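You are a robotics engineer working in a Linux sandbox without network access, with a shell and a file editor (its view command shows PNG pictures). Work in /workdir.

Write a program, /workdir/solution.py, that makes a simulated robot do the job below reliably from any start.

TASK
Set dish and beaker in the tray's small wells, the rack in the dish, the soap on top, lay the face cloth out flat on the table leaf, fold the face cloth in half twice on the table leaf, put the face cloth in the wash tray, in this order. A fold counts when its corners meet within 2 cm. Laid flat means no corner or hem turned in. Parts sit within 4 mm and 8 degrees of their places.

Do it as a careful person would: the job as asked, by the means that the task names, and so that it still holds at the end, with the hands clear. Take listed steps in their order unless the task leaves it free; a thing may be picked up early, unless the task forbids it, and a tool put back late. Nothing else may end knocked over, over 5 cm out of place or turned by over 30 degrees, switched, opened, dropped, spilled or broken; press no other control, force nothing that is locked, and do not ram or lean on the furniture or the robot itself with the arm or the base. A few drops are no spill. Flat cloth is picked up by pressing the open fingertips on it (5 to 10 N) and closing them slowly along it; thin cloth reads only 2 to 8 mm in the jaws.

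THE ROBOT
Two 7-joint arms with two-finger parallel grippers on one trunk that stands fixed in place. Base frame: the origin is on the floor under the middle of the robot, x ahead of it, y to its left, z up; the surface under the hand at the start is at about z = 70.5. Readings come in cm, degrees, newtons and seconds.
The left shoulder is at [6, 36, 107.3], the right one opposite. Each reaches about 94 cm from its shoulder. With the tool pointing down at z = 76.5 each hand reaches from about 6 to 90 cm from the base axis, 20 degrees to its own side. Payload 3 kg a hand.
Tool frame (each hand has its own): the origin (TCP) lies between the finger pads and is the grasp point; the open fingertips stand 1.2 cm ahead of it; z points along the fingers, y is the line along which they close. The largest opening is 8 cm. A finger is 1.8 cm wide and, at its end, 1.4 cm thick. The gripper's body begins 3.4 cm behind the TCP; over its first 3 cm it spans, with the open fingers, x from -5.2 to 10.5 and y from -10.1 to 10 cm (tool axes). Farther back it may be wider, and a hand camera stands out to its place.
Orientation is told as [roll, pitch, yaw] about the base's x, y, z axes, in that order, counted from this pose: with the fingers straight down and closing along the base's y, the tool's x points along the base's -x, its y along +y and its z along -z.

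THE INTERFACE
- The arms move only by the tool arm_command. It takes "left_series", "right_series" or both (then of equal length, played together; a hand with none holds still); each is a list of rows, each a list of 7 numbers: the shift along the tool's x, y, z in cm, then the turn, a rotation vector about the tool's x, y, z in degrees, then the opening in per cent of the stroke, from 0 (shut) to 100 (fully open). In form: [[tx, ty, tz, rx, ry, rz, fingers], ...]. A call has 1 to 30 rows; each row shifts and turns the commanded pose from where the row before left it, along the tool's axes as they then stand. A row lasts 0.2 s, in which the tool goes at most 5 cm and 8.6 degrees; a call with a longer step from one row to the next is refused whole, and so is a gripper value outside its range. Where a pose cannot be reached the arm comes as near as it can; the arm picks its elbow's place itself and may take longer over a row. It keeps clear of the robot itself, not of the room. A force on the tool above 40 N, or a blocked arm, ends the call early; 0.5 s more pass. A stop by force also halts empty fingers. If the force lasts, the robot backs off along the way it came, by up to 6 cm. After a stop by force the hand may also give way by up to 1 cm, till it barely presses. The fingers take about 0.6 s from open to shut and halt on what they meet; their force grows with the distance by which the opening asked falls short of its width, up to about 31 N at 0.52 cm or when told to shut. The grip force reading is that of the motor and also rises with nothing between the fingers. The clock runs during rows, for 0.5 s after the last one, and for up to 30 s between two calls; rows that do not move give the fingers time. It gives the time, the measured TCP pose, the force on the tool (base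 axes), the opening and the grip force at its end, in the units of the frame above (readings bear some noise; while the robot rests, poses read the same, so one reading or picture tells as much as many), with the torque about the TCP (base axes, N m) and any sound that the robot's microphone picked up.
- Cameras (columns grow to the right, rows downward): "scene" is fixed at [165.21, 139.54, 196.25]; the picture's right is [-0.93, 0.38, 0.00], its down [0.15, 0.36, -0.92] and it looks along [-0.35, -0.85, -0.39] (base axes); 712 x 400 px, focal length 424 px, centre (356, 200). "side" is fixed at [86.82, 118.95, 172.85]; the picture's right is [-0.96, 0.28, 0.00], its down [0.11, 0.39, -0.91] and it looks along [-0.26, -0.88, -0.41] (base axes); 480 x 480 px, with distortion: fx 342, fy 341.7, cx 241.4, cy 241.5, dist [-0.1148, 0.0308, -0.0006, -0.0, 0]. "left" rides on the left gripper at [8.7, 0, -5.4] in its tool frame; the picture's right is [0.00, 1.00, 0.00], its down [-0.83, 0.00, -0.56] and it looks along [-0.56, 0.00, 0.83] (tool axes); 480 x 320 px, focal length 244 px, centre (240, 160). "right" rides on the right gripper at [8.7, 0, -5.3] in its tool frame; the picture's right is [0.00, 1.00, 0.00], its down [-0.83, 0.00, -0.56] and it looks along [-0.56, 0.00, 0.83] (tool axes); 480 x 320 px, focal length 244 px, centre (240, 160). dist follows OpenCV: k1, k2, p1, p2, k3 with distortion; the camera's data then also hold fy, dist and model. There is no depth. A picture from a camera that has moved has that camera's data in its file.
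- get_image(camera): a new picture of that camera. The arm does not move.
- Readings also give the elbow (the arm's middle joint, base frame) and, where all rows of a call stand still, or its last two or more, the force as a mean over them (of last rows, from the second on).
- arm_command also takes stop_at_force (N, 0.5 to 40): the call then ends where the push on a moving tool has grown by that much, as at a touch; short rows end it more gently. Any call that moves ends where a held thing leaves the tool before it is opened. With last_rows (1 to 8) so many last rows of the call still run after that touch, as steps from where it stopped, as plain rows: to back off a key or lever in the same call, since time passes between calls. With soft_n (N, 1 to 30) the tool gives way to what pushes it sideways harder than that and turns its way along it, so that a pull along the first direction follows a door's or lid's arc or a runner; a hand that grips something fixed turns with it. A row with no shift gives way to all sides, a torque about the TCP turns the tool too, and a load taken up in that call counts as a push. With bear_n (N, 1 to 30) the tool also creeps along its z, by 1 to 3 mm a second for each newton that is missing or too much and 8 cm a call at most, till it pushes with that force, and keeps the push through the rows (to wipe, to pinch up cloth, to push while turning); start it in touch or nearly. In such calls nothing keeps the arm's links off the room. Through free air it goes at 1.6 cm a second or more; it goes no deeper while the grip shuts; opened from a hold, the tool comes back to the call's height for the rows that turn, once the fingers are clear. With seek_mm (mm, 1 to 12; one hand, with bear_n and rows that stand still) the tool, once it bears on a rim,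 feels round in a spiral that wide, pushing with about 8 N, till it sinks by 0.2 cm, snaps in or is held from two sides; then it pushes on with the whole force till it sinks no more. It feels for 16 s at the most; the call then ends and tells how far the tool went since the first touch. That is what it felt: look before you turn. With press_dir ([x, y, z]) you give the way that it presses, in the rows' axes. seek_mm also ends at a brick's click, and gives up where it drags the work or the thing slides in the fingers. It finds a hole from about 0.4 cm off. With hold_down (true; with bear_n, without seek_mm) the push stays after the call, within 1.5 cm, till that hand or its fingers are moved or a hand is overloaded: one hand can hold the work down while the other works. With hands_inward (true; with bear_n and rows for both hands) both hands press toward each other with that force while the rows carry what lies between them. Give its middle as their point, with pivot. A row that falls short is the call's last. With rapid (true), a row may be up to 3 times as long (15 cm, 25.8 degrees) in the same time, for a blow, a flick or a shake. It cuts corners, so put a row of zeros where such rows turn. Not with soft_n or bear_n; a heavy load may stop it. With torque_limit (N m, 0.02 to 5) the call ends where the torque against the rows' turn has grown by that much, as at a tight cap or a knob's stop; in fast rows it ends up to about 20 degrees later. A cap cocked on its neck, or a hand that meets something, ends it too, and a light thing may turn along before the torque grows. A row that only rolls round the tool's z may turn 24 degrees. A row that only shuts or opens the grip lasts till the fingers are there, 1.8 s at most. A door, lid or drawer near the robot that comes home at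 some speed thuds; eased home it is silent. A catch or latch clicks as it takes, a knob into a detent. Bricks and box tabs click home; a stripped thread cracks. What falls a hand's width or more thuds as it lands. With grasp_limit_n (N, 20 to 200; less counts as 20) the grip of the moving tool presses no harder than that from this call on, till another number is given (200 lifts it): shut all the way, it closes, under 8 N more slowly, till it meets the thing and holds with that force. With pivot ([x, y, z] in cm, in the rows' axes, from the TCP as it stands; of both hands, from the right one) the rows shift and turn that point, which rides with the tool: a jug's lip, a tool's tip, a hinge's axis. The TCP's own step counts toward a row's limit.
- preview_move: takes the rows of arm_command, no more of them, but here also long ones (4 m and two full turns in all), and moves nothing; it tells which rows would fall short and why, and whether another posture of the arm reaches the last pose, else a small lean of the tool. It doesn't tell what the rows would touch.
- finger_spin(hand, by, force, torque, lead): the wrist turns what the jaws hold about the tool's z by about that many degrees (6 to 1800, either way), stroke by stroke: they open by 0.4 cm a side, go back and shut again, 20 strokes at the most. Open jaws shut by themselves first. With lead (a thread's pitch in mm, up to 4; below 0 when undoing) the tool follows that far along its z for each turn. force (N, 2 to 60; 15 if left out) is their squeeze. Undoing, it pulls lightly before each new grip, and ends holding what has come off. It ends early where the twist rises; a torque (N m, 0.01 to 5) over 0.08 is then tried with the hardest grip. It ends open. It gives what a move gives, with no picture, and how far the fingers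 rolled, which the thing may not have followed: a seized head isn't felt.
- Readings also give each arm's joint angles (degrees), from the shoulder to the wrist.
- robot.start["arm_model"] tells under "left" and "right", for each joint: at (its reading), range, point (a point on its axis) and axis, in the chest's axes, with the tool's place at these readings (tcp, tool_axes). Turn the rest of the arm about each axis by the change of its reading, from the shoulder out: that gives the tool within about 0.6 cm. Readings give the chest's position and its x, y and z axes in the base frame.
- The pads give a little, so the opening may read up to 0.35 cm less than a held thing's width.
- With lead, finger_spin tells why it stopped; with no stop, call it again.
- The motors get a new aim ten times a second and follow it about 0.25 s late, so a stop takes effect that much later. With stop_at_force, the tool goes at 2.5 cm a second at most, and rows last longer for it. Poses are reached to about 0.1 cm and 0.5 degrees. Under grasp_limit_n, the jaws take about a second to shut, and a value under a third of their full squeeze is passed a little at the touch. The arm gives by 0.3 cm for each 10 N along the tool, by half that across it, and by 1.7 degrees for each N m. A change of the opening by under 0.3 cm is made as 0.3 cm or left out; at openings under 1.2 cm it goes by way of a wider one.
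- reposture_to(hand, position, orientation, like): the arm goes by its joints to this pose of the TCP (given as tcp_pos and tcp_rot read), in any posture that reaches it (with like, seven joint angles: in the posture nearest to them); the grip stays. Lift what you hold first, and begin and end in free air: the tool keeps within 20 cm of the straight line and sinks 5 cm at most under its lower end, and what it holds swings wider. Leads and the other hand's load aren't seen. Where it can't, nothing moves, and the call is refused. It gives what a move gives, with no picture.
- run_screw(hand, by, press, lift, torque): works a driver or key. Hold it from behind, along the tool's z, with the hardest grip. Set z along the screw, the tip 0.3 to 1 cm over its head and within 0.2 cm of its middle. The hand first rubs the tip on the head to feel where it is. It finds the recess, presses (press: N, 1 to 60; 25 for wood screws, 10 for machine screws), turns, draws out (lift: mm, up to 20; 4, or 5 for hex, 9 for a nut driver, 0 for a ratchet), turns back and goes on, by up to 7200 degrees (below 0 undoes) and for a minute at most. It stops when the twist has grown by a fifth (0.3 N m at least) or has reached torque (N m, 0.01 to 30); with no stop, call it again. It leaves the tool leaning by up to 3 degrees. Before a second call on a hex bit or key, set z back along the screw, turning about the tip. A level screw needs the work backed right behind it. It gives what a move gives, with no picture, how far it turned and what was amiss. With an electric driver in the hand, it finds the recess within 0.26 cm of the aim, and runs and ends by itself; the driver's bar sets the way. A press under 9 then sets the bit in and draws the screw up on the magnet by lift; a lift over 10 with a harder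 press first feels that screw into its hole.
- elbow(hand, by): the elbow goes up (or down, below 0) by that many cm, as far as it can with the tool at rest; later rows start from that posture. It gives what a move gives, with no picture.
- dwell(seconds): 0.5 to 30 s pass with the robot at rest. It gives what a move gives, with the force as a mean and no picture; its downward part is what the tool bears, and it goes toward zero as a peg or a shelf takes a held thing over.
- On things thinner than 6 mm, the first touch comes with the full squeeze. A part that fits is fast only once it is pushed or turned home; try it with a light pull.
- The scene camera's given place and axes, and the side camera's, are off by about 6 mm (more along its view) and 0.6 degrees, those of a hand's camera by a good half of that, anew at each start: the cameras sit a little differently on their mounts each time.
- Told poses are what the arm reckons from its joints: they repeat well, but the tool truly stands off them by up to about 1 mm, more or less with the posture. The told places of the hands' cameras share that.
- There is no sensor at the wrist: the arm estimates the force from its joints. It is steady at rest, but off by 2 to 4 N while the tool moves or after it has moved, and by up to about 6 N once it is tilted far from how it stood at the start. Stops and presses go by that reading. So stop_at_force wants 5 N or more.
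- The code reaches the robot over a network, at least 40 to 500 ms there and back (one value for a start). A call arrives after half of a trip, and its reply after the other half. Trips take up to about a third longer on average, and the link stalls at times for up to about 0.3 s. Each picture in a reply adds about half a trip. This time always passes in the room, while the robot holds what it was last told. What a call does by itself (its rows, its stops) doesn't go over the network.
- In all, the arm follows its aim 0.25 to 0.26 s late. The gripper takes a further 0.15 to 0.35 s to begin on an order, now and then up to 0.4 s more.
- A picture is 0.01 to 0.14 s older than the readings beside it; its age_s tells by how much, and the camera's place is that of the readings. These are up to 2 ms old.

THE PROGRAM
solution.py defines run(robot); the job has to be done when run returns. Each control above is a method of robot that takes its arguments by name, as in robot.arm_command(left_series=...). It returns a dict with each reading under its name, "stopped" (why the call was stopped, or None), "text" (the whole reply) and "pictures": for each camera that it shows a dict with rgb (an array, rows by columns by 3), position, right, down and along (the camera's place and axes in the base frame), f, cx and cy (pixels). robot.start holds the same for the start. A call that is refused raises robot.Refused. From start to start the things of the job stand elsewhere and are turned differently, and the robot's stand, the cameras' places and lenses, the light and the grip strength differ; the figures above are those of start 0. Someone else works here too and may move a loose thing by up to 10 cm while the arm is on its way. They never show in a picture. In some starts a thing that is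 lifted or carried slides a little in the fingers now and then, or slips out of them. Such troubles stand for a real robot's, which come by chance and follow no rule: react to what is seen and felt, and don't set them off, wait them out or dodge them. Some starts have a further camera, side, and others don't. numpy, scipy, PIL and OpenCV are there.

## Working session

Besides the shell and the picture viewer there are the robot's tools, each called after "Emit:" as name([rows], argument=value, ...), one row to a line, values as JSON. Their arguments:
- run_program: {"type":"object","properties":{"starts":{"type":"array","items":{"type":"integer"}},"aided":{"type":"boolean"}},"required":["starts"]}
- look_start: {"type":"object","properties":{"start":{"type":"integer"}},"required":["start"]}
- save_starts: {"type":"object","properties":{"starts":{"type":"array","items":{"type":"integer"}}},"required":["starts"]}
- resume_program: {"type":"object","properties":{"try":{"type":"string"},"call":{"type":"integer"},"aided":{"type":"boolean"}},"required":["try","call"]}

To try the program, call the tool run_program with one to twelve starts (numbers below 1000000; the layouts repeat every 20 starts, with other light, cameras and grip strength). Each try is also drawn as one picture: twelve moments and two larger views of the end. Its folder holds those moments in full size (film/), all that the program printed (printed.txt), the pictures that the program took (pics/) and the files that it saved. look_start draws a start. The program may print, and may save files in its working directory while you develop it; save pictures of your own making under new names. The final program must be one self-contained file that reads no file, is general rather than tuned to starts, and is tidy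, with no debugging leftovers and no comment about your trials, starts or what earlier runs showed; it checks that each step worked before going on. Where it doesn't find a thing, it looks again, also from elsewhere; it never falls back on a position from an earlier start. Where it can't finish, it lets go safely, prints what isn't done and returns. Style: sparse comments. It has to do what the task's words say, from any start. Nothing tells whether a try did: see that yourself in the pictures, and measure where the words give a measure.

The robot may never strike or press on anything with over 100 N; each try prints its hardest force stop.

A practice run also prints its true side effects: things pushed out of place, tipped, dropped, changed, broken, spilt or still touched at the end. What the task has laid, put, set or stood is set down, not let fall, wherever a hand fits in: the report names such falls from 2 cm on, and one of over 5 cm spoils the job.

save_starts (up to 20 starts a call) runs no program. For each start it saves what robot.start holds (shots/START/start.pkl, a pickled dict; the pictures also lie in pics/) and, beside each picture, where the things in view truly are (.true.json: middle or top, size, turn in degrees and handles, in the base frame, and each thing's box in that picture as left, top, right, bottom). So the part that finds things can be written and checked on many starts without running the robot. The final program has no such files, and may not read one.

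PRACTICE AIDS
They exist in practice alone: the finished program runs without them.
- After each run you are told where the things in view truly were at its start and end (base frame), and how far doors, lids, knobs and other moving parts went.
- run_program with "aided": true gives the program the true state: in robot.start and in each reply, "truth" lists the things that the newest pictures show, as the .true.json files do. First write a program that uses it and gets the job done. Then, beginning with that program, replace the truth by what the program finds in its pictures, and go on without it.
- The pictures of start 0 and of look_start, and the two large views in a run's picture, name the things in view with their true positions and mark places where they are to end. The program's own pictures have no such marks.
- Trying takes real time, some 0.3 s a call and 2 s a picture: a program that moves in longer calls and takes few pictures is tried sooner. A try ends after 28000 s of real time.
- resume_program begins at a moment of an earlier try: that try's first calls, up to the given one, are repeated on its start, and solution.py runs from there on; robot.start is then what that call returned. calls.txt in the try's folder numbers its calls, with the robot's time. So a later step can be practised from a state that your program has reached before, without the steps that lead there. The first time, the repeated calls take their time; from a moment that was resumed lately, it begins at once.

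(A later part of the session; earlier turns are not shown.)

Emit:
run_program(starts=[112,113,114,115,116,117,118,119,121,124,133,138], aided=true)

```text
start 112: the program ran to its end; ended at 640 s after 342 calls; force stops 0; side effects: none; picture: runs/052_start112/film.png
truly, at the start (base frame, cm): soap dish middle [69.7, 15.2, 71.7], turned 97.0 degrees; soap rack middle [54.2, -9.8, 71.3], turned 21.0 degrees; bar of soap middle [59.2, 11.3, 71.6], turned -90.0 degrees; beaker middle [58.2, 20.2, 74.5], turned -99.0 degrees; face cloth middle [47.0, 12.6, 72.5], its own corners [[42.6, 24.5, 70.8], [39.2, 12.7, 71.0], [49.7, -1.9, 70.8], [47.7, 22.9, 71.1]], 34% lying open; table leaf top [55.5, -9.5, 70.5], turned -90.0 degrees; wash tray top [50.5, 36.5, 71.1], turned -90.0 degrees; wash tray middle [54.5, 36.5, 71.5], turned -90.0 degrees; cotton wipe middle [84.0, -13.3, 70.7], its own corners [[79.9, -18.3, 70.6], [86.4, -18.9, 70.8], [88.1, -8.2, 70.6], [81.5, -7.6, 70.7]], 100% lying open; cotton wipe middle [87.6, -25.3, 72.6], its own corners [[88.1, -29.5, 72.4], [91.3, -23.8, 72.4], [91.4, -23.5, 72.6], [88.2, -29.3, 72.7]], 57% lying open; cotton wipe middle [87.2, -25.1, 72.1], its own corners [[86.7, -20.9, 72.1], [83.5, -26.6, 72.0], [83.5, -26.9, 72.2], [86.6, -21.1, 72.4]], 57% lying open; cotton wipe middle [87.5, -25.4, 71.5], its own corners [[88.1, -29.6, 71.4], [91.3, -23.8, 71.3], [91.3, -23.6, 71.6], [88.2, -29.4, 71.6]], 57% lying open; cotton wipe middle [87.2, -25.2, 71.0], its own corners [[86.7, -21.0, 70.9], [83.5, -26.8, 70.8], [83.4, -27.0, 71.1], [86.6, -21.2, 71.1]], 57% lying open; cotton wipe middle [86.9, -34.8, 73.1], its own corners [[86.9, -39.0, 72.9], [90.7, -33.7, 72.9], [90.9, -33.5, 73.2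], [87.1, -38.8, 73.2]], 57% lying open; cotton wipe middle [86.6, -34.6, 72.6], its own corners [[86.6, -30.4, 72.6], [82.8, -35.7, 72.4], [82.6, -36.0, 72.7], [86.5, -30.6, 72.9]], 58% lying open; small drawer middle [89.2, -26.2, 71.9], turned -119.0 degrees
truly, at the end (base frame, cm): soap dish middle [64.9, 40.4, 72.3], turned 90.0 degrees; soap rack middle [64.9, 40.5, 73.1], turned 90.0 degrees; bar of soap middle [65.0, 40.5, 75.0], turned -91.0 degrees; beaker middle [64.9, 30.8, 75.1], turned -101.0 degrees; face cloth middle [50.8, 36.7, 72.4], its own corners [[43.8, 29.6, 71.4], [43.6, 30.2, 73.5], [43.7, 29.2, 72.8], [44.2, 29.2, 72.0]], 25% lying open; table leaf top [55.5, -9.5, 70.5], turned -90.0 degrees; wash tray top [50.5, 36.5, 71.1], turned -90.0 degrees; wash tray middle [54.5, 36.5, 71.5], turned -90.0 degrees
done 627.8 2267

start 113: the program ran to its end; ended at 529 s after 288 calls; force stops 0; side effects: none; picture: runs/052_start113/film.png
truly, at the start (base frame, cm): soap dish middle [59.4, -0.6, 71.7], turned -80.0 degrees; soap rack middle [43.1, -28.0, 71.3], turned -179.0 degrees; bar of soap middle [55.2, -10.6, 71.6], turned -14.0 degrees; beaker middle [47.3, -0.5, 74.5], turned -101.0 degrees; face cloth middle [35.7, -7.6, 72.5], its own corners [[32.5, 2.8, 70.8], [27.8, -7.3, 71.0], [39.8, -22.0, 70.8], [36.3, 2.8, 70.8]], 35% lying open; table leaf top [45.5, -29.5, 70.5], turned -90.0 degrees; wash tray top [40.5, 16.5, 71.1], turned -90.0 degrees; wash tray middle [44.5, 16.5, 71.5], turned -90.0 degrees; cotton wipe middle [74.0, -33.3, 70.7], its own corners [[69.9, -38.3, 70.6], [76.4, -39.0, 70.8], [78.0, -28.3, 70.6], [71.5, -27.6, 70.7]], 100% lying open; cotton wipe middle [77.6, -45.3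, 72.6], its own corners [[78.0, -49.6, 72.4], [81.3, -43.8, 72.4], [81.4, -43.5, 72.6], [78.2, -49.3, 72.7]], 57% lying open; cotton wipe middle [77.2, -45.1, 72.1], its own corners [[76.7, -40.9, 72.1], [73.5, -46.7, 72.0], [73.4, -46.9, 72.2], [76.6, -41.1, 72.4]], 57% lying open; cotton wipe middle [77.5, -45.4, 71.5], its own corners [[78.1, -49.6, 71.4], [81.2, -43.8, 71.3], [81.3, -43.6, 71.6], [78.2, -49.4, 71.6]], 57% lying open; cotton wipe middle [77.2, -45.2, 71.0], its own corners [[76.7, -41.0, 70.9], [73.5, -46.8, 70.8], [73.4, -47.0, 71.1], [76.6, -41.2, 71.1]], 57% lying open; cotton wipe middle [76.9, -54.8, 73.1], its own corners [[76.9, -59.1, 72.9], [80.7, -53.7, 72.9], [80.9, -53.5, 73.2], [77.1, -58.9, 73.2]], 57% lying open; cotton wipe middle [76.6, -54.6, 72.6], its own corners [[76.6, -50.4, 72.6], [72.7, -55.7, 72.4], [72.6, -56.0, 72.7], [76.5, -50.6, 72.9]], 58% lying open; small drawer middle [79.2, -46.2, 71.9], turned -119.0 degrees
truly, at the end (base frame, cm): soap dish middle [55.0, 20.6, 72.3], turned -90.0 degrees; soap rack middle [55.1, 20.5, 73.1], turned -90.0 degrees; bar of soap middle [55.1, 20.6, 75.0], turned -90.0 degrees; beaker middle [55.0, 10.7, 75.1], turned -94.0 degrees; face cloth middle [40.4, 16.9, 72.4], its own corners [[33.7, 10.6, 74.0], [32.9, 10.3, 71.4], [33.1, 9.9, 72.0], [33.1, 9.3, 72.6]], 25% lying open; table leaf top [45.5, -29.5, 70.5], turned -90.0 degrees; wash tray top [40.5, 16.5, 71.1], turned -90.0 degrees; cotton wipe middle [72.0, -62.5, 73.1], its own corners [[71.8, -66.7, 72.9], [75.9, -61.5, 72.9], [76.0, -61.3, 73.4], [72.0, -66.5, 73.2]], 58% lying open; cotton wipe middle [71.7, -62.3, 72.6], its own corners [[71.8, -58.1, 72.5], [67.7, -63.2, 72.5], [67.6, -63.5, 72.8], [71.7, -58.3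, 72.8]], 58% lying open; cotton wipe middle [72.0, -62.5, 72.0], its own corners [[71.8, -66.8, 71.8], [75.9, -61.6, 71.8], [76.0, -61.4, 72.1], [72.0, -66.5, 72.1]], 58% lying open; cotton wipe middle [71.6, -62.4, 71.5], its own corners [[71.7, -58.2, 71.4], [67.7, -63.4, 71.3], [67.5, -63.6, 71.6], [71.5, -58.4, 71.7]], 58% lying open; cotton wipe middle [71.9, -62.6, 71.0], its own corners [[71.8, -66.8, 70.8], [75.8, -61.6, 70.8], [76.0, -61.4, 71.1], [71.9, -66.6, 71.1]], 58% lying open
truly, parts that move: grey unit top drawer slides from 0 (shut) to 100 (open) mm: 0.1 at the start, 0.1 to 0.1 on the way, 0.1 at the end
done 517.6 1992

start 114: the program ran to its end; ended at 371 s after 219 calls; force stops 0; side effects: none; picture: runs/052_start114/film.png
truly, at the start (base frame, cm): soap dish middle [59.4, 19.8, 71.7], turned -93.0 degrees; soap rack middle [61.3, 4.8, 71.3], turned -71.0 degrees; bar of soap middle [52.0, 3.2, 71.6], turned -102.0 degrees; beaker middle [49.9, 18.7, 74.5], turned -73.0 degrees; face cloth middle [35.4, 5.5, 72.5], its own corners [[30.0, 17.6, 70.8], [27.6, 6.6, 70.9], [41.9, -8.5, 70.8], [34.7, 14.8, 73.7]], 35% lying open; table leaf top [45.5, -9.5, 70.5], turned -90.0 degrees; wash tray top [40.5, 36.5, 71.1], turned -90.0 degrees; wash tray middle [44.5, 36.5, 71.5], turned -90.0 degrees; cotton wipe middle [74.0, -13.3, 70.7], its own corners [[69.9, -18.3, 70.6], [76.4, -18.9, 70.8], [78.1, -8.2, 70.6], [71.5, -7.6, 70.7]], 100% lying open; cotton wipe middle [77.6, -25.3, 72.6], its own corners [[78.1, -29.5, 72.4], [81.3, -23.8, 72.4], [81.4, -23.5, 72.6], [78.2, -29.3, 72.7]], 57% lying open; cotton wipe middle [77.2, -25.1, 72.1], its own corners [[76.7, -20.9, 72.1], [73.5, -26.6, 72.0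], [73.5, -26.9, 72.2], [76.6, -21.1, 72.4]], 57% lying open; cotton wipe middle [77.5, -25.4, 71.5], its own corners [[78.1, -29.6, 71.4], [81.3, -23.8, 71.3], [81.3, -23.6, 71.6], [78.2, -29.4, 71.6]], 57% lying open; cotton wipe middle [77.2, -25.2, 71.0], its own corners [[76.7, -21.0, 70.9], [73.5, -26.8, 70.8], [73.4, -27.0, 71.1], [76.6, -21.2, 71.1]], 57% lying open; small drawer middle [79.2, -26.2, 71.9], turned -119.0 degrees; cotton wipe middle [76.9, -34.8, 73.1], its own corners [[76.9, -39.0, 72.9], [80.7, -33.7, 72.9], [80.9, -33.5, 73.2], [77.1, -38.8, 73.2]], 57% lying open; cotton wipe middle [82.4, -28.1, 73.2], its own corners [[83.0, -32.3, 73.4], [86.1, -26.5, 73.0], [86.2, -26.2, 73.3], [83.1, -32.1, 73.6]], 58% lying open
truly, at the end (base frame, cm): soap dish middle [54.9, 40.4, 72.3], turned -90.0 degrees; soap rack middle [54.9, 40.5, 73.1], turned -90.0 degrees; bar of soap middle [54.9, 40.6, 75.0], turned -91.0 degrees; beaker middle [54.8, 30.8, 75.1], turned -79.0 degrees; face cloth middle [40.6, 36.9, 72.5], its own corners [[33.8, 29.4, 72.5], [33.6, 30.2, 73.5], [33.1, 30.1, 71.4], [33.8, 29.6, 71.9]], 25% lying open; table leaf top [45.5, -9.5, 70.5], turned -90.0 degrees; wash tray top [40.5, 36.5, 71.1], turned -90.0 degrees; wash tray middle [44.5, 36.5, 71.5], turned -90.0 degrees; cotton wipe middle [72.0, -42.5, 73.1], its own corners [[71.8, -46.7, 72.9], [75.9, -41.5, 72.9], [76.0, -41.3, 73.4], [72.0, -46.5, 73.2]], 58% lying open; cotton wipe middle [71.7, -42.3, 72.6], its own corners [[71.8, -38.0, 72.5], [67.8, -43.2, 72.5], [67.6, -43.5, 72.8], [71.7, -38.3, 72.8]], 58% lying open; cotton wipe middle [72.0, -42.5, 72.0], its own corners [[71.9, -46.7, 71.8], [75.9, -41.5, 71.8], [76.0, -41.3, 72.1], [72.0, -46.5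, 72.1]], 58% lying open; cotton wipe middle [71.6, -42.4, 71.5], its own corners [[71.7, -38.2, 71.4], [67.7, -43.3, 71.3], [67.5, -43.6, 71.6], [71.6, -38.4, 71.7]], 58% lying open; cotton wipe middle [71.9, -42.6, 71.0], its own corners [[71.8, -46.8, 70.8], [75.8, -41.6, 70.8], [76.0, -41.4, 71.1], [72.0, -46.6, 71.1]], 58% lying open
done 360.5 1226

start 115: the program ran to its end; ended at 379 s after 228 calls; force stops 0; side effects: none; picture: runs/052_start115/film.png
truly, at the start (base frame, cm): soap dish middle [58.6, -0.4, 71.7], turned -90.0 degrees; soap rack middle [51.9, -11.9, 71.3], turned -145.0 degrees; bar of soap middle [46.8, -29.6, 71.6], turned -32.0 degrees; beaker middle [49.5, 0.1, 74.5], turned -99.0 degrees; face cloth middle [38.1, -7.1, 72.3], its own corners [[34.3, 2.1, 70.8], [29.9, -9.1, 71.0], [42.4, -21.5, 70.8], [42.7, 5.2, 73.5]], 38% lying open; table leaf top [45.5, -29.5, 70.5], turned -90.0 degrees; wash tray top [40.5, 16.5, 71.1], turned -90.0 degrees; wash tray middle [44.5, 16.5, 71.5], turned -90.0 degrees; cotton wipe middle [74.0, -33.3, 70.7], its own corners [[69.9, -38.3, 70.6], [76.4, -38.9, 70.8], [78.1, -28.2, 70.6], [71.5, -27.6, 70.7]], 100% lying open; cotton wipe middle [77.6, -45.3, 72.6], its own corners [[78.1, -49.5, 72.4], [81.3, -43.8, 72.4], [81.4, -43.5, 72.6], [78.2, -49.3, 72.7]], 57% lying open; cotton wipe middle [77.2, -45.1, 72.1], its own corners [[76.7, -40.9, 72.1], [73.5, -46.6, 72.0], [73.5, -46.9, 72.2], [76.6, -41.1, 72.4]], 57% lying open; cotton wipe middle [77.5, -45.4, 71.5], its own corners [[78.1, -49.6, 71.4], [81.3, -43.8, 71.3], [81.3, -43.6, 71.6], [78.2, -49.4, 71.6]], 57% lying open; cotton wipe middle [77.2, -45.2, 71.0], its own corners [[76.7, -41.0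, 70.9], [73.5, -46.8, 70.8], [73.4, -47.0, 71.1], [76.6, -41.2, 71.1]], 57% lying open; cotton wipe middle [76.9, -54.8, 73.1], its own corners [[76.9, -59.0, 72.9], [80.7, -53.7, 72.9], [80.9, -53.5, 73.2], [77.1, -58.8, 73.2]], 57% lying open; cotton wipe middle [76.6, -54.6, 72.6], its own corners [[76.6, -50.4, 72.6], [72.8, -55.7, 72.4], [72.6, -56.0, 72.7], [76.5, -50.6, 72.9]], 58% lying open
truly, at the end (base frame, cm): soap dish middle [54.9, 20.6, 72.3], turned -90.0 degrees; soap rack middle [55.0, 20.5, 73.1], turned -90.0 degrees; bar of soap middle [55.0, 20.5, 75.0], turned 90.0 degrees; beaker middle [54.9, 10.7, 75.1], turned -96.0 degrees; face cloth middle [40.6, 16.7, 72.4], its own corners [[33.9, 10.2, 74.0], [33.6, 9.8, 71.4], [33.7, 9.5, 72.0], [33.7, 9.1, 72.6]], 25% lying open; table leaf top [45.5, -29.5, 70.5], turned -90.0 degrees; wash tray top [40.5, 16.5, 71.1], turned -90.0 degrees; cotton wipe middle [72.0, -62.5, 73.1], its own corners [[71.8, -66.7, 72.9], [75.9, -61.5, 72.9], [76.0, -61.3, 73.4], [72.0, -66.5, 73.2]], 58% lying open; cotton wipe middle [71.7, -62.3, 72.6], its own corners [[71.8, -58.0, 72.5], [67.8, -63.2, 72.5], [67.6, -63.5, 72.8], [71.7, -58.3, 72.8]], 58% lying open; cotton wipe middle [72.0, -62.5, 72.0], its own corners [[71.9, -66.7, 71.8], [75.9, -61.5, 71.8], [76.0, -61.3, 72.1], [72.0, -66.5, 72.1]], 58% lying open; cotton wipe middle [71.6, -62.4, 71.5], its own corners [[71.7, -58.2, 71.4], [67.7, -63.3, 71.3], [67.5, -63.6, 71.6], [71.6, -58.4, 71.7]], 58% lying open; cotton wipe middle [71.9, -62.6, 71.0], its own corners [[71.8, -66.8, 70.8], [75.8, -61.6, 70.8], [76.0, -61.4, 71.1], [72.0, -66.6, 71.1]], 58% lying open
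find dish [61.  -8.5 70.5] 88 0
find beaker [39.5 17.6 71.1] 3 0
find dish [54.7  3.6 71.7] 88 17
find beaker [39.5 17.6 71.1] -1 0
done 369.8 1078

start 116: the program ran to its end; ended at 483 s after 233 calls; force stops 0; side effects: none; picture: runs/052_start116/film.png
truly, at the start (base frame, cm): soap dish middle [63.8, 8.6, 71.7], turned -84.0 degrees; soap rack middle [58.2, -10.7, 71.3], turned 25.0 degrees; bar of soap middle [55.5, 0.0, 71.6], turned -90.0 degrees; beaker middle [55.6, 10.5, 74.5], turned -99.0 degrees; face cloth middle [40.7, 2.2, 72.4], its own corners [[35.5, 14.7, 70.8], [32.6, 2.7, 71.0], [46.1, -7.7, 70.8], [38.6, 13.4, 73.6]], 37% lying open; table leaf top [50.5, -19.5, 70.5], turned -90.0 degrees; wash tray top [45.5, 26.5, 71.1], turned -90.0 degrees; wash tray middle [49.5, 26.5, 71.5], turned -90.0 degrees; cotton wipe middle [79.0, -23.3, 70.7], its own corners [[74.9, -28.3, 70.6], [81.4, -28.9, 70.8], [83.1, -18.2, 70.6], [76.5, -17.6, 70.7]], 100% lying open; cotton wipe middle [82.6, -35.3, 72.6], its own corners [[83.1, -39.5, 72.4], [86.3, -33.8, 72.4], [86.4, -33.5, 72.6], [83.2, -39.3, 72.7]], 57% lying open; cotton wipe middle [82.2, -35.1, 72.1], its own corners [[81.7, -30.9, 72.1], [78.5, -36.6, 72.0], [78.5, -36.9, 72.2], [81.6, -31.1, 72.4]], 57% lying open; cotton wipe middle [82.5, -35.4, 71.5], its own corners [[83.1, -39.6, 71.4], [86.3, -33.8, 71.3], [86.3, -33.6, 71.6], [83.2, -39.4, 71.6]], 57% lying open; cotton wipe middle [82.2, -35.2, 71.0], its own corners [[81.7, -31.0, 70.9], [78.5, -36.8, 70.8], [78.4, -37.0, 71.1], [81.6, -31.2, 71.1]], 57% lying open; small drawer middle [84.2, -36.2, 71.9], turned -119.0 degrees; cotton wipe middle [81.9, -44.8, 73.1], its own corners [[81.9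, -49.0, 72.9], [85.7, -43.7, 72.9], [85.9, -43.5, 73.2], [82.1, -48.8, 73.2]], 57% lying open; cotton wipe middle [81.6, -44.6, 72.6], its own corners [[81.6, -40.4, 72.6], [77.8, -45.7, 72.4], [77.6, -46.0, 72.7], [81.5, -40.6, 72.9]], 58% lying open
truly, at the end (base frame, cm): soap dish middle [59.9, 30.5, 72.3], turned -90.0 degrees; soap rack middle [59.8, 30.5, 73.1], turned 90.0 degrees; bar of soap middle [59.8, 30.6, 75.0], turned -90.0 degrees; beaker middle [59.9, 20.7, 75.1], turned -104.0 degrees; face cloth middle [45.6, 27.1, 72.4], its own corners [[38.9, 20.4, 73.9], [38.7, 20.1, 71.4], [38.8, 19.6, 72.2], [38.6, 19.5, 72.8]], 25% lying open; table leaf top [50.5, -19.5, 70.5], turned -90.0 degrees; wash tray top [45.5, 26.5, 71.1], turned -90.0 degrees; wash tray middle [49.5, 26.5, 71.5], turned -90.0 degrees
done 468.9 1762

start 117: the program ran to its end; ended at 973 s after 459 calls; force stops 0; side effects: none; picture: runs/052_start117/film.png
truly, at the start (base frame, cm): soap dish middle [63.6, 13.9, 71.7], turned -79.0 degrees; soap rack middle [55.4, -6.8, 71.3], turned -66.0 degrees; bar of soap middle [55.0, 10.8, 71.6], turned -87.0 degrees; beaker middle [53.4, 19.1, 74.5], turned -94.0 degrees; face cloth middle [39.9, 5.1, 72.4], its own corners [[37.0, 15.6, 70.8], [32.0, 6.1, 70.8], [43.0, -9.4, 70.8], [41.7, 15.4, 73.7]], 35% lying open; table leaf top [50.5, -9.5, 70.5], turned -90.0 degrees; wash tray top [45.5, 36.5, 71.1], turned -90.0 degrees; wash tray middle [49.5, 36.5, 71.5], turned -90.0 degrees; cotton wipe middle [79.0, -13.3, 70.7], its own corners [[74.9, -18.3, 70.6], [81.4, -19.0, 70.8], [83.0, -8.3, 70.6], [76.5, -7.6, 70.7]], 100% lying open; cotton wipe middle [82.6, -25.3, 72.6], its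 own corners [[83.1, -29.6, 72.4], [86.3, -23.8, 72.4], [86.4, -23.5, 72.6], [83.2, -29.3, 72.7]], 57% lying open; cotton wipe middle [82.2, -25.1, 72.1], its own corners [[81.7, -20.9, 72.1], [78.5, -26.7, 72.0], [78.4, -26.9, 72.2], [81.6, -21.1, 72.4]], 57% lying open; cotton wipe middle [82.5, -25.4, 71.5], its own corners [[83.1, -29.6, 71.4], [86.2, -23.8, 71.3], [86.3, -23.6, 71.6], [83.2, -29.4, 71.6]], 57% lying open; cotton wipe middle [82.2, -25.2, 71.0], its own corners [[81.7, -21.0, 70.9], [78.5, -26.8, 70.8], [78.4, -27.0, 71.1], [81.6, -21.2, 71.1]], 57% lying open; cotton wipe middle [81.9, -34.8, 73.1], its own corners [[81.9, -39.1, 72.9], [85.7, -33.7, 72.9], [85.9, -33.5, 73.2], [82.1, -38.9, 73.2]], 57% lying open; small drawer middle [84.2, -26.2, 71.9], turned -119.0 degrees; cotton wipe middle [81.6, -34.6, 72.6], its own corners [[81.6, -30.4, 72.6], [77.7, -35.7, 72.4], [77.6, -36.0, 72.7], [81.5, -30.6, 72.9]], 58% lying open
truly, at the end (base frame, cm): soap dish middle [59.9, 40.4, 72.3], turned -90.0 degrees; soap rack middle [59.9, 40.4, 73.1], turned -90.0 degrees; bar of soap middle [60.1, 40.5, 75.0], turned -90.0 degrees; beaker middle [59.9, 30.7, 75.1], turned -101.0 degrees; face cloth middle [42.7, 1.7, 71.2], its own corners [[36.7, 16.9, 71.2], [34.9, 15.8, 71.5], [34.9, -13.3, 71.3], [36.3, -12.9, 70.8]], 51% lying open; table leaf top [50.5, -9.5, 70.5], turned -90.0 degrees; wash tray top [45.5, 36.5, 71.1], turned -90.0 degrees; wash tray middle [49.5, 36.5, 71.5], turned -90.0 degrees
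find rack [55.6 -2.1 70.5] 110 0
Stopped: dev time cap. Not done: fold it once, fold it again, put it in the tray.

start 118: the program ran to its end; ended at 304 s after 181 calls; force stops 0; side effects: none; picture: runs/052_start118/film.png
truly, at the start (base frame, cm): soap dish middle [71.0, 5.3, 71.7], turned 93.0 degrees; soap rack middle [66.1, -4.7, 71.3], turned -9.0 degrees; bar of soap middle [56.3, -18.1, 71.6], turned 59.0 degrees; beaker middle [60.2, 8.7, 74.5], turned -89.0 degrees; face cloth middle [46.1, 2.7, 72.4], its own corners [[40.5, 15.1, 70.8], [38.2, 3.2, 70.8], [48.8, -11.7, 70.8], [51.8, 14.0, 73.4]], 38% lying open; table leaf top [55.5, -19.5, 70.5], turned -90.0 degrees; wash tray top [50.5, 26.5, 71.1], turned -90.0 degrees; wash tray middle [54.5, 26.5, 71.5], turned -90.0 degrees
truly, at the end (base frame, cm): soap dish middle [64.9, 30.5, 72.3], turned 89.0 degrees; soap rack middle [64.9, 30.6, 73.1], turned -90.0 degrees; bar of soap middle [64.9, 30.7, 75.0], turned 90.0 degrees; beaker middle [64.8, 20.7, 75.1], turned -94.0 degrees; face cloth middle [50.3, 26.8, 72.4], its own corners [[43.7, 20.1, 73.8], [43.4, 19.9, 71.5], [43.5, 19.2, 72.2], [43.3, 19.1, 72.7]], 26% lying open; table leaf top [55.5, -19.5, 70.5], turned -90.0 degrees; wash tray top [50.5, 26.5, 71.1], turned -90.0 degrees; wash tray middle [54.5, 26.5, 71.5], turned -90.0 degrees
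done 293.9 934

start 119: the program ran to its end; ended at 524 s after 274 calls; force stops 0; side effects: none; picture: runs/052_start119/film.png
truly, at the start (base frame, cm): soap dish middle [79.4, 11.3, 71.7], turned -81.0 degrees; soap rack middle [71.9, -17.8, 71.3], turned -87.0 degrees; bar of soap middle [70.2, 4.5, 71.6], turned -90.0 degrees; beaker middle [66.9, 15.1, 74.5], turned -103.0 degrees; face cloth middle [58.2, -1.0, 72.4], its own corners [[51.2, 11.3, 70.8], [49.9, -1.4, 70.8], [64.6, -15.4, 70.8], [58.2, 7.5, 71.9]], 37% lying open; table leaf top [65.5, -14.5, 70.5], turned -90.0 degrees; wash tray top [60.5, 31.5, 71.1], turned -90.0 degrees; wash tray middle [64.5, 31.5, 71.5], turned -90.0 degrees
truly, at the end (base frame, cm): soap dish middle [75.0, 35.5, 72.3], turned -90.0 degrees; soap rack middle [75.0, 35.5, 73.1], turned 90.0 degrees; bar of soap middle [75.1, 35.6, 75.0], turned -90.0 degrees; beaker middle [75.0, 25.7, 75.1], turned -97.0 degrees; face cloth middle [60.9, 32.1, 72.5], its own corners [[54.8, 23.8, 72.3], [53.9, 24.7, 73.3], [54.3, 24.7, 71.4], [55.0, 24.6, 72.0]], 26% lying open; table leaf top [65.5, -14.5, 70.5], turned -90.0 degrees; wash tray top [60.5, 31.5, 71.1], turned -90.0 degrees; wash tray middle [64.5, 31.5, 71.5], turned -90.0 degrees
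find dish [77.5 20.1 72. ] 95 21
find beaker [59.6 32.5 71.1] -4 0
find soap [68.8  5.2 70.5] 93 0
done 510.5 1620

start 121: the program ran to its end; ended at 486 s after 272 calls; force stops 0; side effects: none; picture: runs/052_start121/film.png
truly, at the start (base frame, cm): soap dish middle [74.8, 7.8, 71.7], turned -85.0 degrees; soap rack middle [68.0, -8.8, 71.3], turned -35.0 degrees; bar of soap middle [65.7, 5.4, 71.6], turned -103.0 degrees; beaker middle [61.9, 15.4, 74.5], turned -91.0 degrees; face cloth middle [50.7, 6.1, 72.3], its own corners [[44.6, 18.2, 70.8], [43.3, 6.9, 70.9], [57.2, -8.0, 70.8], [52.3, 18.8, 72.1]], 39% lying open; table leaf top [60.5, -14.5, 70.5], turned -90.0 degrees; wash tray top [55.5, 31.5, 71.1], turned -90.0 degrees; wash tray middle [59.5, 31.5, 71.5], turned -90.0 degrees; cotton wipe middle [89.0, -18.3, 70.7], its own corners [[84.9, -23.3, 70.6], [91.4, -24.0, 70.8], [93.0, -13.3, 70.6], [86.5, -12.6, 70.7]], 100% lying open; cotton wipe middle [92.6, -30.3, 72.6], its own corners [[93.1, -34.6, 72.4], [96.3, -28.8, 72.4], [96.4, -28.5, 72.6], [93.2, -34.3, 72.7]], 57% lying open; cotton wipe middle [92.2, -30.1, 72.1], its own corners [[91.7, -25.9, 72.1], [88.5, -31.7, 72.0], [88.4, -31.9, 72.2], [91.6, -26.1, 72.4]], 57% lying open; cotton wipe middle [92.5, -30.4, 71.5], its own corners [[93.1, -34.6, 71.4], [96.2, -28.8, 71.3], [96.3, -28.6, 71.6], [93.2, -34.4, 71.6]], 57% lying open; cotton wipe middle [92.2, -30.2, 71.0], its own corners [[91.7, -26.0, 70.9], [88.5, -31.8, 70.8], [88.4, -32.0, 71.1], [91.6, -26.2, 71.1]], 57% lying open; cotton wipe middle [91.9, -39.8, 73.1], its own corners [[91.9, -44.1, 72.9], [95.7, -38.7, 72.9], [95.9, -38.5, 73.2], [92.1, -43.9, 73.2]], 57% lying open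; cotton wipe middle [91.6, -39.6, 72.6], its own corners [[91.6, -35.4, 72.6], [87.7, -40.7, 72.4], [87.6, -41.0, 72.7], [91.5, -35.6, 72.9]], 58% lying open; cotton wipe middle [87.0, -47.5, 73.1], its own corners [[86.8, -51.7, 72.9], [90.9, -46.5, 72.9], [91.0, -46.3, 73.4], [87.0, -51.5, 73.2]], 58% lying open
truly, at the end (base frame, cm): soap dish middle [69.9, 35.5, 72.3], turned -90.0 degrees; soap rack middle [69.9, 35.5, 73.1], turned 90.0 degrees; bar of soap middle [69.9, 35.6, 75.0], turned -90.0 degrees; beaker middle [69.9, 25.7, 75.1], turned -95.0 degrees; face cloth middle [55.2, 32.0, 72.4], its own corners [[48.0, 25.7, 73.9], [48.1, 25.0, 71.4], [48.3, 24.7, 72.1], [47.9, 24.4, 72.8]], 26% lying open; table leaf top [60.5, -14.5, 70.5], turned -90.0 degrees; wash tray top [55.5, 31.5, 71.1], turned -90.0 degrees; wash tray middle [59.5, 31.5, 71.5], turned -90.0 degrees
find beaker [61.9 15.3 70.5] 0 0
find rack [67.8 -8.7 70.5] 123 0
done 475.0 1527

start 124: the program ran to its end; ended at 439 s after 260 calls; force stops 0; side effects: none; picture: runs/052_start124/film.png
truly, at the start (base frame, cm): soap dish middle [69.0, -5.7, 71.7], turned -103.0 degrees; soap rack middle [66.1, -28.9, 71.3], turned 17.0 degrees; bar of soap middle [60.0, -15.1, 71.6], turned -104.0 degrees; beaker middle [56.9, 0.9, 74.5], turned -102.0 degrees; face cloth middle [45.9, -8.1, 72.9], its own corners [[41.3, 4.1, 70.8], [39.1, -6.8, 70.8], [49.2, -21.7, 70.8], [44.8, 1.6, 75.7]], 27% lying open; table leaf top [55.5, -29.5, 70.5], turned -90.0 degrees; wash tray top [50.5, 16.5, 71.1], turned -90.0 degrees; wash tray middle [54.5, 16.5, 71.5], turned -90.0 degrees
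truly, at the end (base frame, cm): soap dish middle [64.9, 20.5, 72.3], turned -90.0 degrees; soap rack middle [64.9, 20.5, 73.1], turned 90.0 degrees; bar of soap middle [64.9, 20.6, 75.0], turned -90.0 degrees; beaker middle [64.9, 10.8, 75.1], turned -100.0 degrees; face cloth middle [50.6, 16.9, 72.4], its own corners [[43.6, 10.4, 73.8], [43.3, 10.1, 71.4], [43.5, 9.7, 72.1], [43.4, 9.3, 72.7]], 26% lying open; table leaf top [55.5, -29.5, 70.5], turned -90.0 degrees; wash tray top [50.5, 16.5, 71.1], turned -90.0 degrees
done 430.4 1560

start 133: the program ran to its end; ended at 405 s after 215 calls; force stops 2, the hardest at 40 N; side effects: none; picture: runs/052_start133/film.png
truly, at the start (base frame, cm): soap dish middle [59.4, -0.6, 71.7], turned -80.0 degrees; soap rack middle [43.1, -28.0, 71.3], turned -179.0 degrees; bar of soap middle [55.2, -10.6, 71.6], turned -14.0 degrees; beaker middle [47.3, -0.5, 74.5], turned -101.0 degrees; face cloth middle [35.7, -7.6, 72.5], its own corners [[32.5, 2.8, 70.8], [27.8, -7.3, 71.0], [39.8, -22.0, 70.8], [36.3, 2.9, 70.8]], 35% lying open; table leaf top [45.5, -29.5, 70.5], turned -90.0 degrees; wash tray top [40.5, 16.5, 71.1], turned -90.0 degrees; wash tray middle [44.5, 16.5, 71.5], turned -90.0 degrees; cotton wipe middle [74.0, -33.3, 70.7], its own corners [[69.9, -38.3, 70.6], [76.4, -38.9, 70.8], [78.1, -28.2, 70.6], [71.5, -27.6, 70.7]], 100% lying open; cotton wipe middle [77.6, -45.3, 72.6], its own corners [[78.1, -49.5, 72.4], [81.3, -43.8, 72.4], [81.4, -43.5, 72.6], [78.2, -49.3, 72.7]], 57% lying open; cotton wipe middle [77.2, -45.1, 72.1], its own corners [[76.7, -40.9, 72.1], [73.5, -46.6, 72.0], [73.5, -46.9, 72.2], [76.6, -41.1, 72.4]], 57% lying open; cotton wipe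 middle [77.5, -45.4, 71.5], its own corners [[78.1, -49.6, 71.4], [81.3, -43.8, 71.3], [81.3, -43.6, 71.6], [78.2, -49.4, 71.6]], 57% lying open; cotton wipe middle [77.2, -45.2, 71.0], its own corners [[76.7, -41.0, 70.9], [73.5, -46.8, 70.8], [73.4, -47.0, 71.1], [76.6, -41.2, 71.1]], 57% lying open; cotton wipe middle [76.9, -54.8, 73.1], its own corners [[76.9, -59.0, 72.9], [80.7, -53.7, 72.9], [80.9, -53.5, 73.2], [77.1, -58.8, 73.2]], 57% lying open; small drawer middle [79.2, -46.2, 71.9], turned -119.0 degrees; cotton wipe middle [76.6, -54.6, 72.6], its own corners [[76.6, -50.4, 72.6], [72.8, -55.7, 72.4], [72.6, -56.0, 72.7], [76.5, -50.6, 72.9]], 58% lying open
truly, at the end (base frame, cm): soap dish middle [54.9, 20.6, 72.3], turned -90.0 degrees; soap rack middle [55.0, 20.5, 73.1], turned -90.0 degrees; bar of soap middle [55.0, 20.7, 75.0], turned -90.0 degrees; beaker middle [54.8, 10.7, 75.1], turned -102.0 degrees; face cloth middle [40.3, 17.0, 72.4], its own corners [[33.5, 9.5, 72.4], [33.1, 10.6, 73.6], [32.8, 10.1, 71.4], [33.3, 10.0, 71.9]], 26% lying open; table leaf top [45.5, -29.5, 70.5], turned -90.0 degrees; wash tray top [40.4, 16.5, 71.1], turned -90.0 degrees; cotton wipe middle [72.0, -62.5, 73.1], its own corners [[71.8, -66.7, 72.9], [75.9, -61.5, 72.9], [76.0, -61.3, 73.4], [72.0, -66.5, 73.2]], 58% lying open; cotton wipe middle [71.7, -62.3, 72.6], its own corners [[71.8, -58.0, 72.5], [67.8, -63.2, 72.5], [67.6, -63.5, 72.8], [71.7, -58.3, 72.8]], 58% lying open; cotton wipe middle [72.0, -62.5, 72.0], its own corners [[71.9, -66.7, 71.8], [75.9, -61.5, 71.8], [76.0, -61.3, 72.1], [72.0, -66.5, 72.1]], 58% lying open; cotton wipe middle [71.6, -62.4, 71.5], its own corners [[71.7, -58.2, 71.4], [67.7, -63.3, 71.3], [67.5,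 -63.6, 71.6], [71.6, -58.4, 71.7]], 58% lying open; cotton wipe middle [71.9, -62.6, 71.0], its own corners [[71.8, -66.8, 70.8], [75.8, -61.6, 70.8], [76.0, -61.4, 71.1], [72.0, -66.6, 71.1]], 58% lying open
done 393.9 1351

start 138: the program ran to its end; ended at 478 s after 249 calls; force stops 0; side effects: none; picture: runs/052_start138/film.png
truly, at the start (base frame, cm): soap dish middle [71.0, 5.3, 71.7], turned 93.0 degrees; soap rack middle [66.1, -4.7, 71.3], turned -9.0 degrees; bar of soap middle [56.3, -18.1, 71.6], turned 59.0 degrees; beaker middle [60.2, 8.7, 74.5], turned -89.0 degrees; face cloth middle [46.1, 2.7, 72.4], its own corners [[40.5, 15.1, 70.8], [38.2, 3.2, 70.8], [48.8, -11.7, 70.8], [51.8, 14.0, 73.4]], 38% lying open; table leaf top [55.5, -19.5, 70.5], turned -90.0 degrees; wash tray top [50.5, 26.5, 71.1], turned -90.0 degrees; wash tray middle [54.5, 26.5, 71.5], turned -90.0 degrees
truly, at the end (base frame, cm): soap dish middle [64.8, 30.4, 72.3], turned 90.0 degrees; soap rack middle [64.9, 30.4, 73.1], turned -90.0 degrees; bar of soap middle [64.8, 30.6, 75.0], turned 90.0 degrees; beaker middle [64.8, 20.7, 75.1], turned -96.0 degrees; face cloth middle [50.2, 26.7, 72.4], its own corners [[43.1, 19.6, 73.3], [43.0, 19.7, 72.2], [43.0, 19.6, 71.6], [42.9, 20.6, 73.5]], 25% lying open; table leaf top [55.5, -19.5, 70.5], turned -90.0 degrees; wash tray top [50.5, 26.5, 71.1], turned -90.0 degrees; wash tray middle [54.5, 26.5, 71.5], turned -90.0 degrees
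done 465.4 1739
```

```bash
cd /workdir; python3 sumr.py 052 2>&1 | cut -c1-420 | head -40; grep -B3 -A2 "passed its limit" runs/052_start133/log.txt | cut -c1-300
```

```text
052_start112 /36 P /47 L 0/100 F1 1/51[0.8] MISS F2 1/51[0.6] MISS F2 1/50[0.5] F2 /27 BR /27 BR /27 /27 SH /57 P /57 L /77 L /96 L 0/97 F1 1/52[1.1] F2 2/27[0.9] ST 3/25[1.2]
052_start113 /35 P /46 MISS MISS P /46 L /72 MISS MISS L /74 L /56 P /68 L /72 L 0/99 F1 1/52[1.6] F2 2/26[1.8] ST 3/25[1.4]
052_start114 /35 P /50 P /55 L /98 L 0/97 F1 1/52[1.3] F2 2/28[1.4] ST 3/25[1.0]
052_start115 /39 P /54 L 0/98 F1 1/52[1.1] F2 2/27[1.1] ST 3/25[1.1]
052_start116 /37 P /49 L /88 MISS L /88 L 0/98 F1 1/52[1.3] F2 2/26[0.9] ST 3/25[0.9]
052_start117 /35 P /58 L 0/97 F1 1/51[0.7] MISS F2 1/50[0.6] F2 /27 BR /27 BR /27 /27 SH /49 P /57 L /54 P /53 L /76 L 0/97 F1 1/51[0.6] F2 /27 BR /27 BR /27 /27 SH /44 P /50 P /50 L /55 P /53 L /98 L 0/97 F1
052_start118 /38 P /60 L 0/98 F1 1/52[1.4] F2 2/26[1.0] ST 3/26[1.1]
052_start119 /38 P /55 L /98 L 0/98 F1 1/51[1.3] MISS F2 1/50[1.1] F2 2/27[1.6] ST 3/26[1.3]
052_start121 /39 P /50 P /78 L /95 L /99 L 0/97 F1 1/52[1.1] F2 2/27[1.3] ST 3/26[1.3]
052_start124 /27 P /38 MISS MISS P /39 L /76 L /98 L 0/97 F1 1/51[1.2] F2 2/26[1.2] ST 3/26[1.1]
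052_start133 /35 P /46 P /59 L /98 L 0/97 F1 1/51[0.9] F2 2/26[1.3] ST 3/26[1.2]
052_start138 /38 P /62 L 0/97 F1 1/51[0.9] MISS F2 /51 1/51[0.8] L /98 L 0/96 F1 1/52[1.4] F2 2/26[1.1] ST 3/25[1.0]
  t198 pinch-move 4  ('l', [31.09, 2.18, 75.15], [-0.2, 0.0, -88.7], [-0.8, -2.7, 1.3], 3.81) 
  t200 pinch-move 6 {'stop_at_force': 12} ('l', [31.13, 2.24, 72.64], [-0.2, 0.0, -88.8], [-0.3, -0.3, -0.5], 3.81) 
  t202 pinch-grip 5 {'bear_n': 7} ('l', [31.09, 2.14, 71.94], [0.2, -0.3, -88.7], [-0.6, 0.5, 8.8], 3.81) 
  t209 pinch-grip 6 {'bear_n': 7} ('l', [31.02, 2.09, 71.73], [0.0, 0.0, -88.8], [1.1, -0.8, -0.5], 2.24) stopped in row 3 (left hand): the force on the tool passed its limit at 40 N (the readings
  t210 pinch-grip 3 {'bear_n': 7} ('l', [31.01, 2.08, 71.73], [0.0, 0.0, -88.8], [0.2, -0.6, -0.4], 1.62) stopped in row 1 (left hand): the force on the tool passed its limit at 40 N (the readings
  t212 pinch-grip 3 {'bear_n': 7} ('l', [31.05, 2.05, 71.72], [0.0, 0.0, -88.8], [-1.0, 1.1, 8.1], 0.46) 
## take_corners True {'left': ('(31.1,4.4 a71 f0.9)', 0.46)}
```

```bash
cd /workdir; python3 ov2.py 052; grep "^## overview" runs/052_start117/log.txt | sed -E 's/\[\[[-0-9., ]+\], \[[-0-9., ]+\], \[[-0-9., ]+\], \[[-0-9., ]+\]\] \[/[/' | cut -c13-220
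```

```text
052_116 D0.9>0.9 in[-0.1,-0.6] out[0.4,0.1] R[0.2,-0.7] dq1[-0.3,0.1] dq2[0.0,0.4] bot[0.0,0.3] s[15.4,14.5,14.7,15.0] a226 m0.5 r0.0 2
052_112 D0.9>1.2 in[-0.2,-0.9] out[0.0,-0.5] R[0.4,-0.8] dq1[-0.5,0.1] dq2[0.1,-0.6] bot[0.0,0.3] s[15.5,14.9,15.1,15.3] a233 m0.8 r0.0 2
052_118 D1.0>1.1 in[-0.1,-0.8] out[0.5,0.0] R[0.2,-0.9] dq1[-0.4,0.0] dq2[0.1,0.1] bot[-0.1,0.2] s[15.4,14.7,14.8,14.9] a227 m0.4 r0.0 2
052_138 D1.1>1.0 in[0.2,-0.6] out[0.1,0.5] R[0.0,-0.4] dq1[-0.3,0.0] dq2[0.2,0.3] bot[0.0,0.3] s[15.4,14.8,14.8,15.1] a229 m0.5 r0.0 2
052_115 D1.1>1.1 in[0.1,-0.9] out[0.6,0.1] R[0.1,-0.6] dq1[-0.1,-0.1] dq2[0.2,0.6] bot[0.0,0.4] s[15.8,14.5,14.5,15.2] a227 m0.5 r0.0 2
052_124 D1.2>1.1 in[0.2,-1.0] out[0.5,0.2] R[0.4,-0.6] dq1[-0.1,-0.2] dq2[0.1,0.5] bot[0.0,0.5] s[15.9,14.6,14.4,15.0] a227 m0.4 r0.3 2
052_121 D1.3>1.3 in[-0.1,-0.6] out[0.1,0.7] R[0.3,-0.5] dq1[-0.4,0.1] dq2[0.0,0.3] bot[0.0,0.4] s[15.5,14.8,14.5,15.2] a228 m0.5 r1.0 2
052_133 D1.3>1.2 in[0.7,-0.7] out[0.4,0.6] R[0.5,-0.3] dq1[0.2,-0.2] dq2[0.3,0.3] bot[0.0,0.2] s[15.7,14.7,14.8,15.0] a231 m0.6 r0.3 2
052_114 D1.4>1.0 in[0.8,-1.1] out[0.8,-0.3] R[0.7,-0.8] dq1[0.2,-0.4] dq2[0.4,0.2] bot[0.0,0.3] s[16.0,14.7,14.9,15.1] a233 m0.8 r0.0 2
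052_119 D1.6>1.3 in[0.6,-1.5] out[0.0,-0.9] R[0.7,-0.6] dq1[-0.1,-1.1] dq2[0.2,-1.5] bot[0.0,0.0] s[15.7,14.9,15.3,15.3] a236 m0.8 r0.0 2
052_117 D1.7>0.0 in[-0.1,-1.0] out[-0.3,0.7] R[-0.2,-0.4] dq1[-0.3,-1.2] dq2[0.1,-0.3] bot[0.0,-0.1] s[16.0,14.9,14.5,15.2] a232 m0.7 r3.9 N
052_117 D1.7>0.0 in[-0.1,-1.0] out[-0.3,0.7] R[-0.2,-0.4] dq1[-0.3,-1.3] dq2[0.1,-0.3] bot[0.0,-0.1] s[16.2,14.9,14.5,15.1] a232 m0.7 r3.9 N
052_117 D1.7>0.0 in[-0.1,-1.0] out[-0.3,0.7] R[-0.2,-0.4] dq1[-0.3,-1.3] dq2[0.1,-0.3] bot[0.0,-0.1] s[16.2,14.9,14.5,15.1] a233 m0.7 r3.9 N
052_117 D1.7>0.0 in[-0.1,-1.0] out[-0.3,0.7] R[-0.2,-0.4] dq1[-0.6,-1.1] dq2[0.1,-0.2] bot[0.0,-0.1] s[15.8,15.2,14.2,15.4] a231 m0.7 r3.8 N
052_113 D1.8>1.4 in[0.4,-0.9] out[0.9,0.8] R[0.3,-0.5] dq1[0.0,-0.5] dq2[0.2,0.4] bot[-0.1,0.3] s[16.0,14.5,14.7,14.7] a227 m0.4 r0.7 2
052_117 D1.8>0.0 in[0.6,-0.8] out[0.7,1.0] R[0.0,-0.2] dq1[0.2,-0.2] dq2[0.4,0.3] bot[0.0,0.2] s[15.6,14.7,14.5,15.1] a227 m0.5 r6.7 N
052_117 D1.8>0.0 in[0.6,-0.8] out[0.7,1.0] R[0.0,-0.2] dq1[0.3,-0.3] dq2[0.3,0.1] bot[0.0,0.2] s[15.9,14.5,14.8,14.8] a228 m0.5 r6.4 N
052_117 D1.8>0.0 in[0.6,-0.8] out[0.7,1.0] R[0.0,-0.2] dq1[0.3,-0.4] dq2[0.3,0.2] bot[0.0,0.2] s[15.9,14.5,14.7,14.8] a227 m0.5 r5.6 N
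052_117 D1.8>0.0 in[0.6,-0.8] out[0.7,1.0] R[0.0,-0.2] dq1[0.4,-0.3] dq2[0.3,0.1] bot[0.0,0.2] s[15.8,14.4,14.8,14.8] a227 m0.5 r6.0 N
052_112 D1.9>0.0 in[0.2,-1.9] out[0.1,-0.1] R[0.0,-0.5] dq1[-0.1,-1.6] dq2[0.2,-0.8] bot[0.0,0.0] s[16.6,14.7,15.0,15.3] a238 m0.8 r3.9 N
052_112 D1.9>0.0 in[0.2,-1.9] out[0.1,-0.1] R[0.0,-0.5] dq1[-0.2,-1.7] dq2[0.2,-0.6] bot[0.0,0.0] s[16.5,14.9,14.7,15.5] a238 m0.8 r4.7 N
052_112 D1.9>0.0 in[0.2,-1.9] out[0.1,-0.1] R[0.0,-0.5] dq1[0.0,-1.6] dq2[0.2,-0.7] bot[0.0,0.0] s[16.6,14.7,14.9,15.3] a238 m0.8 r4.3 N
052_112 D1.9>0.0 in[0.2,-1.9] out[0.1,-0.1] R[0.0,-0.5] dq1[0.0,-1.7] dq2[0.1,-0.7] bot[0.0,0.0] s[16.7,14.6,14.9,15.3] a238 m0.8 r4.3 N
n31 area 307 [13.8, 20.8, 18.2, 20.7] misfit 2.7 ruck 111.9 stage None TRUE ([[37.0, 15.6, 70.8], [32.0, 6.1, 70.8], [43.0, -9.4, 70.8], [41.7, 15.4, 73.7]], 0.35)
n34 area 505 [19.6, 22.9, 26.7, 23.9] misfit 2.7 ruck 95.8 stage None TRUE ([[34.4, 17.6, 70.8], [31.2, 5.8, 70.9], [46.9, -17.0, 71.0], [53.0, 11.4, 70.8]], 0.58)
n38 area 855 [29.9, 28.5, 28.7, 29.3] misfit 0.8 ruck 0.0 stage 0 TRUE ([[36.6, 16.2, 70.8], [36.8, -13.5, 71.1], [65.9, -13.1, 72.1], [66.0, 15.8, 70.8]], 0.97)
n44 area 447 [30.0, 14.5, 30.0, 14.9] misfit 0.5 ruck 0.0 stage 1 TRUE ([[36.6, 16.3, 70.8], [36.7, -13.5, 71.0], [36.6, -13.9, 72.0], [36.2, 15.7, 72.2]], 0.51)
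n47 area 430 [29.0, 14.5, 29.2, 14.5] misfit 0.4 ruck 0.0 stage 1 TRUE ([[36.8, 16.1, 70.8], [36.7, -13.3, 71.0], [36.6, -13.7, 72.0], [36.4, 15.7, 72.2]], 0.5)
n52 area 233 [16.2, 14.9, 14.5, 15.2] misfit 0.7 ruck 3.9 stage None TRUE ([[36.4, -12.7, 73.2], [36.7, -13.4, 70.8], [36.5, -13.8, 71.4], [36.6, -14.4, 71.9]], 0.27)
n54 area 232 [16.1, 14.9, 14.5, 15.2] misfit 0.7 ruck 3.9 stage None TRUE ([[36.4, -12.7, 73.2], [36.7, -13.4, 70.8], [36.5, -13.8, 71.4], [36.6, -14.4, 71.9]], 0.27)
n56 area 232 [16.1, 14.9, 14.5, 15.2] misfit 0.7 ruck 3.9 stage None TRUE ([[36.4, -12.7, 73.2], [36.7, -13.4, 70.8], [36.5, -13.8, 71.4], [36.6, -14.4, 71.9]], 0.27)
n58 area 231 [15.8, 15.2, 14.2, 15.4] misfit 0.7 ruck 3.8 stage None TRUE ([[36.4, -12.7, 73.2], [36.7, -13.4, 70.8], [36.5, -13.8, 71.4], [36.6, -14.4, 71.9]], 0.27)
n61 area 423 [36.3, 12.0, 37.4, 11.0] misfit 3.3 ruck 0.0 stage None TRUE ([[48.1, -27.9, 71.0], [52.0, -10.4, 70.7], [49.0, 10.6, 70.8], [55.7, -11.1, 70.8]], 0.49)
n64 area 495 [35.4, 15.4, 36.1, 14.3] misfit 5.7 ruck 7.0 stage None TRUE ([[52.4, -30.0, 70.9], [52.7, -12.0, 70.8], [57.1, 10.1, 70.8], [56.5, -13.2, 70.8]], 0.57)
n68 area 473 [19.9, 13.6, 32.9, 25.5] misfit 2.5 ruck 0.5 stage None TRUE ([[53.2, -16.3, 70.8], [46.5, -5.0, 71.0], [65.8, 14.8, 71.2], [60.3, -8.8, 70.8]], 0.54)
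n71 area 456 [14.2, 31.2, 22.7, 22.3] misfit 2.3 ruck 5.2 stage None TRUE ([[40.8, -18.0, 70.8], [42.8, -5.5, 70.8], [67.6, 5.0, 71.3], [52.4, -13.7, 70.8]], 0.53)
n75 area 670 [31.1, 30.2, 27.6, 16.5] misfit 1.9 ruck 55.0 stage None TRUE ([[36.9, -16.1, 71.2], [42.1, 7.4, 70.8], [45.9, 17.2, 70.8], [62.6, -1.5, 71.0]], 0.76)
n79 area 854 [29.6, 29.0, 28.6, 29.2] misfit 0.7 ruck 0.0 stage 0 TRUE ([[66.5, -12.9, 71.1], [37.0, -13.4, 70.9], [36.7, 16.5, 70.9], [66.2, 15.8, 70.9]], 0.97)
n85 area 438 [29.9, 14.5, 29.5, 14.6] misfit 0.5 ruck 0.0 stage 1 TRUE ([[37.0, -13.6, 71.5], [37.0, -13.4, 70.9], [36.7, 16.4, 70.9], [36.5, 15.8, 71.9]], 0.51)
n90 area 227 [15.9, 14.5, 14.7, 14.8] misfit 0.5 ruck 5.6 stage None TRUE ([[37.0, -13.4, 71.4], [37.0, -13.2, 70.8], [37.7, -12.2, 72.8], [37.6, -14.0, 71.8]], 0.27)
n92 area 227 [15.9, 14.5, 14.8, 14.7] misfit 0.5 ruck 6.0 stage None TRUE ([[37.0, -13.4, 71.4], [37.0, -13.2, 70.8], [37.7, -12.2, 72.8], [37.6, -14.0, 71.8]], 0.27)
n94 area 228 [15.9, 14.5, 14.8, 14.8] misfit 0.5 ruck 6.4 stage None TRUE ([[37.0, -13.4, 71.4], [37.0, -13.2, 70.8], [37.7, -12.2, 72.8], [37.6, -14.0, 71.8]], 0.27)
n96 area 227 [15.6, 14.7, 14.5, 15.0] misfit 0.5 ruck 6.7 stage None TRUE ([[37.0, -13.4, 71.4], [37.0, -13.2, 70.8], [37.7, -12.2, 72.8], [37.6, -14.0, 71.8]], 0.27)
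n99 area 377 [14.7, 30.0, 13.2, 26.6] misfit 2.8 ruck 0.0 stage None TRUE ([[40.6, -12.1, 70.8], [37.6, -0.9, 70.8], [48.4, -28.0, 71.8], [49.3, -28.9, 71.1]], 0.44)
n102 area 432 [31.8, 15.8, 28.8, 12.6] misfit 2.2 ruck 2.0 stage None TRUE ([[36.9, -4.9, 70.8], [37.7, 9.0, 70.8], [37.1, -19.8, 70.8], [39.7, -23.5, 70.8]], 0.5)
n105 area 428 [12.7, 30.5, 15.2, 30.1] misfit 2.1 ruck 4.2 stage None TRUE ([[45.8, -14.7, 70.8], [35.9, -4.9, 70.8], [58.1, -23.4, 70.8], [62.2, -24.0, 71.2]], 0.5)
n109 area 482 [32.3, 13.2, 32.0, 17.7] misfit 4.1 ruck 2.0 stage None TRUE ([[49.4, 11.8, 70.8], [57.8, 18.0, 70.8], [52.2, -11.0, 70.8], [56.1, -17.2, 70.9]], 0.55)
n112 area 466 [31.8, 13.1, 32.2, 17.0] misfit 3.5 ruck 3.2 stage None TRUE ([[41.0, 15.5, 71.5], [47.7, 22.6, 70.8], [47.0, -5.8, 70.8], [50.9, -11.5, 70.8]], 0.53)
n116 area 860 [28.5, 28.9, 29.8, 29.5] misfit 0.6 ruck 0.0 stage None TRUE ([[34.7, 15.4, 71.2], [64.2, 16.4, 71.6], [64.2, -13.4, 71.4], [34.9, -13.4, 70.8]], 0.98)
n120 area 851 [29.7, 28.9, 28.3, 29.1] misfit 0.6 ruck 0.0 stage 0 TRUE ([[36.7, 16.9, 71.2], [65.9, 16.2, 71.3], [65.7, -12.7, 71.2], [36.5, -12.9, 70.8]], 0.97)
```

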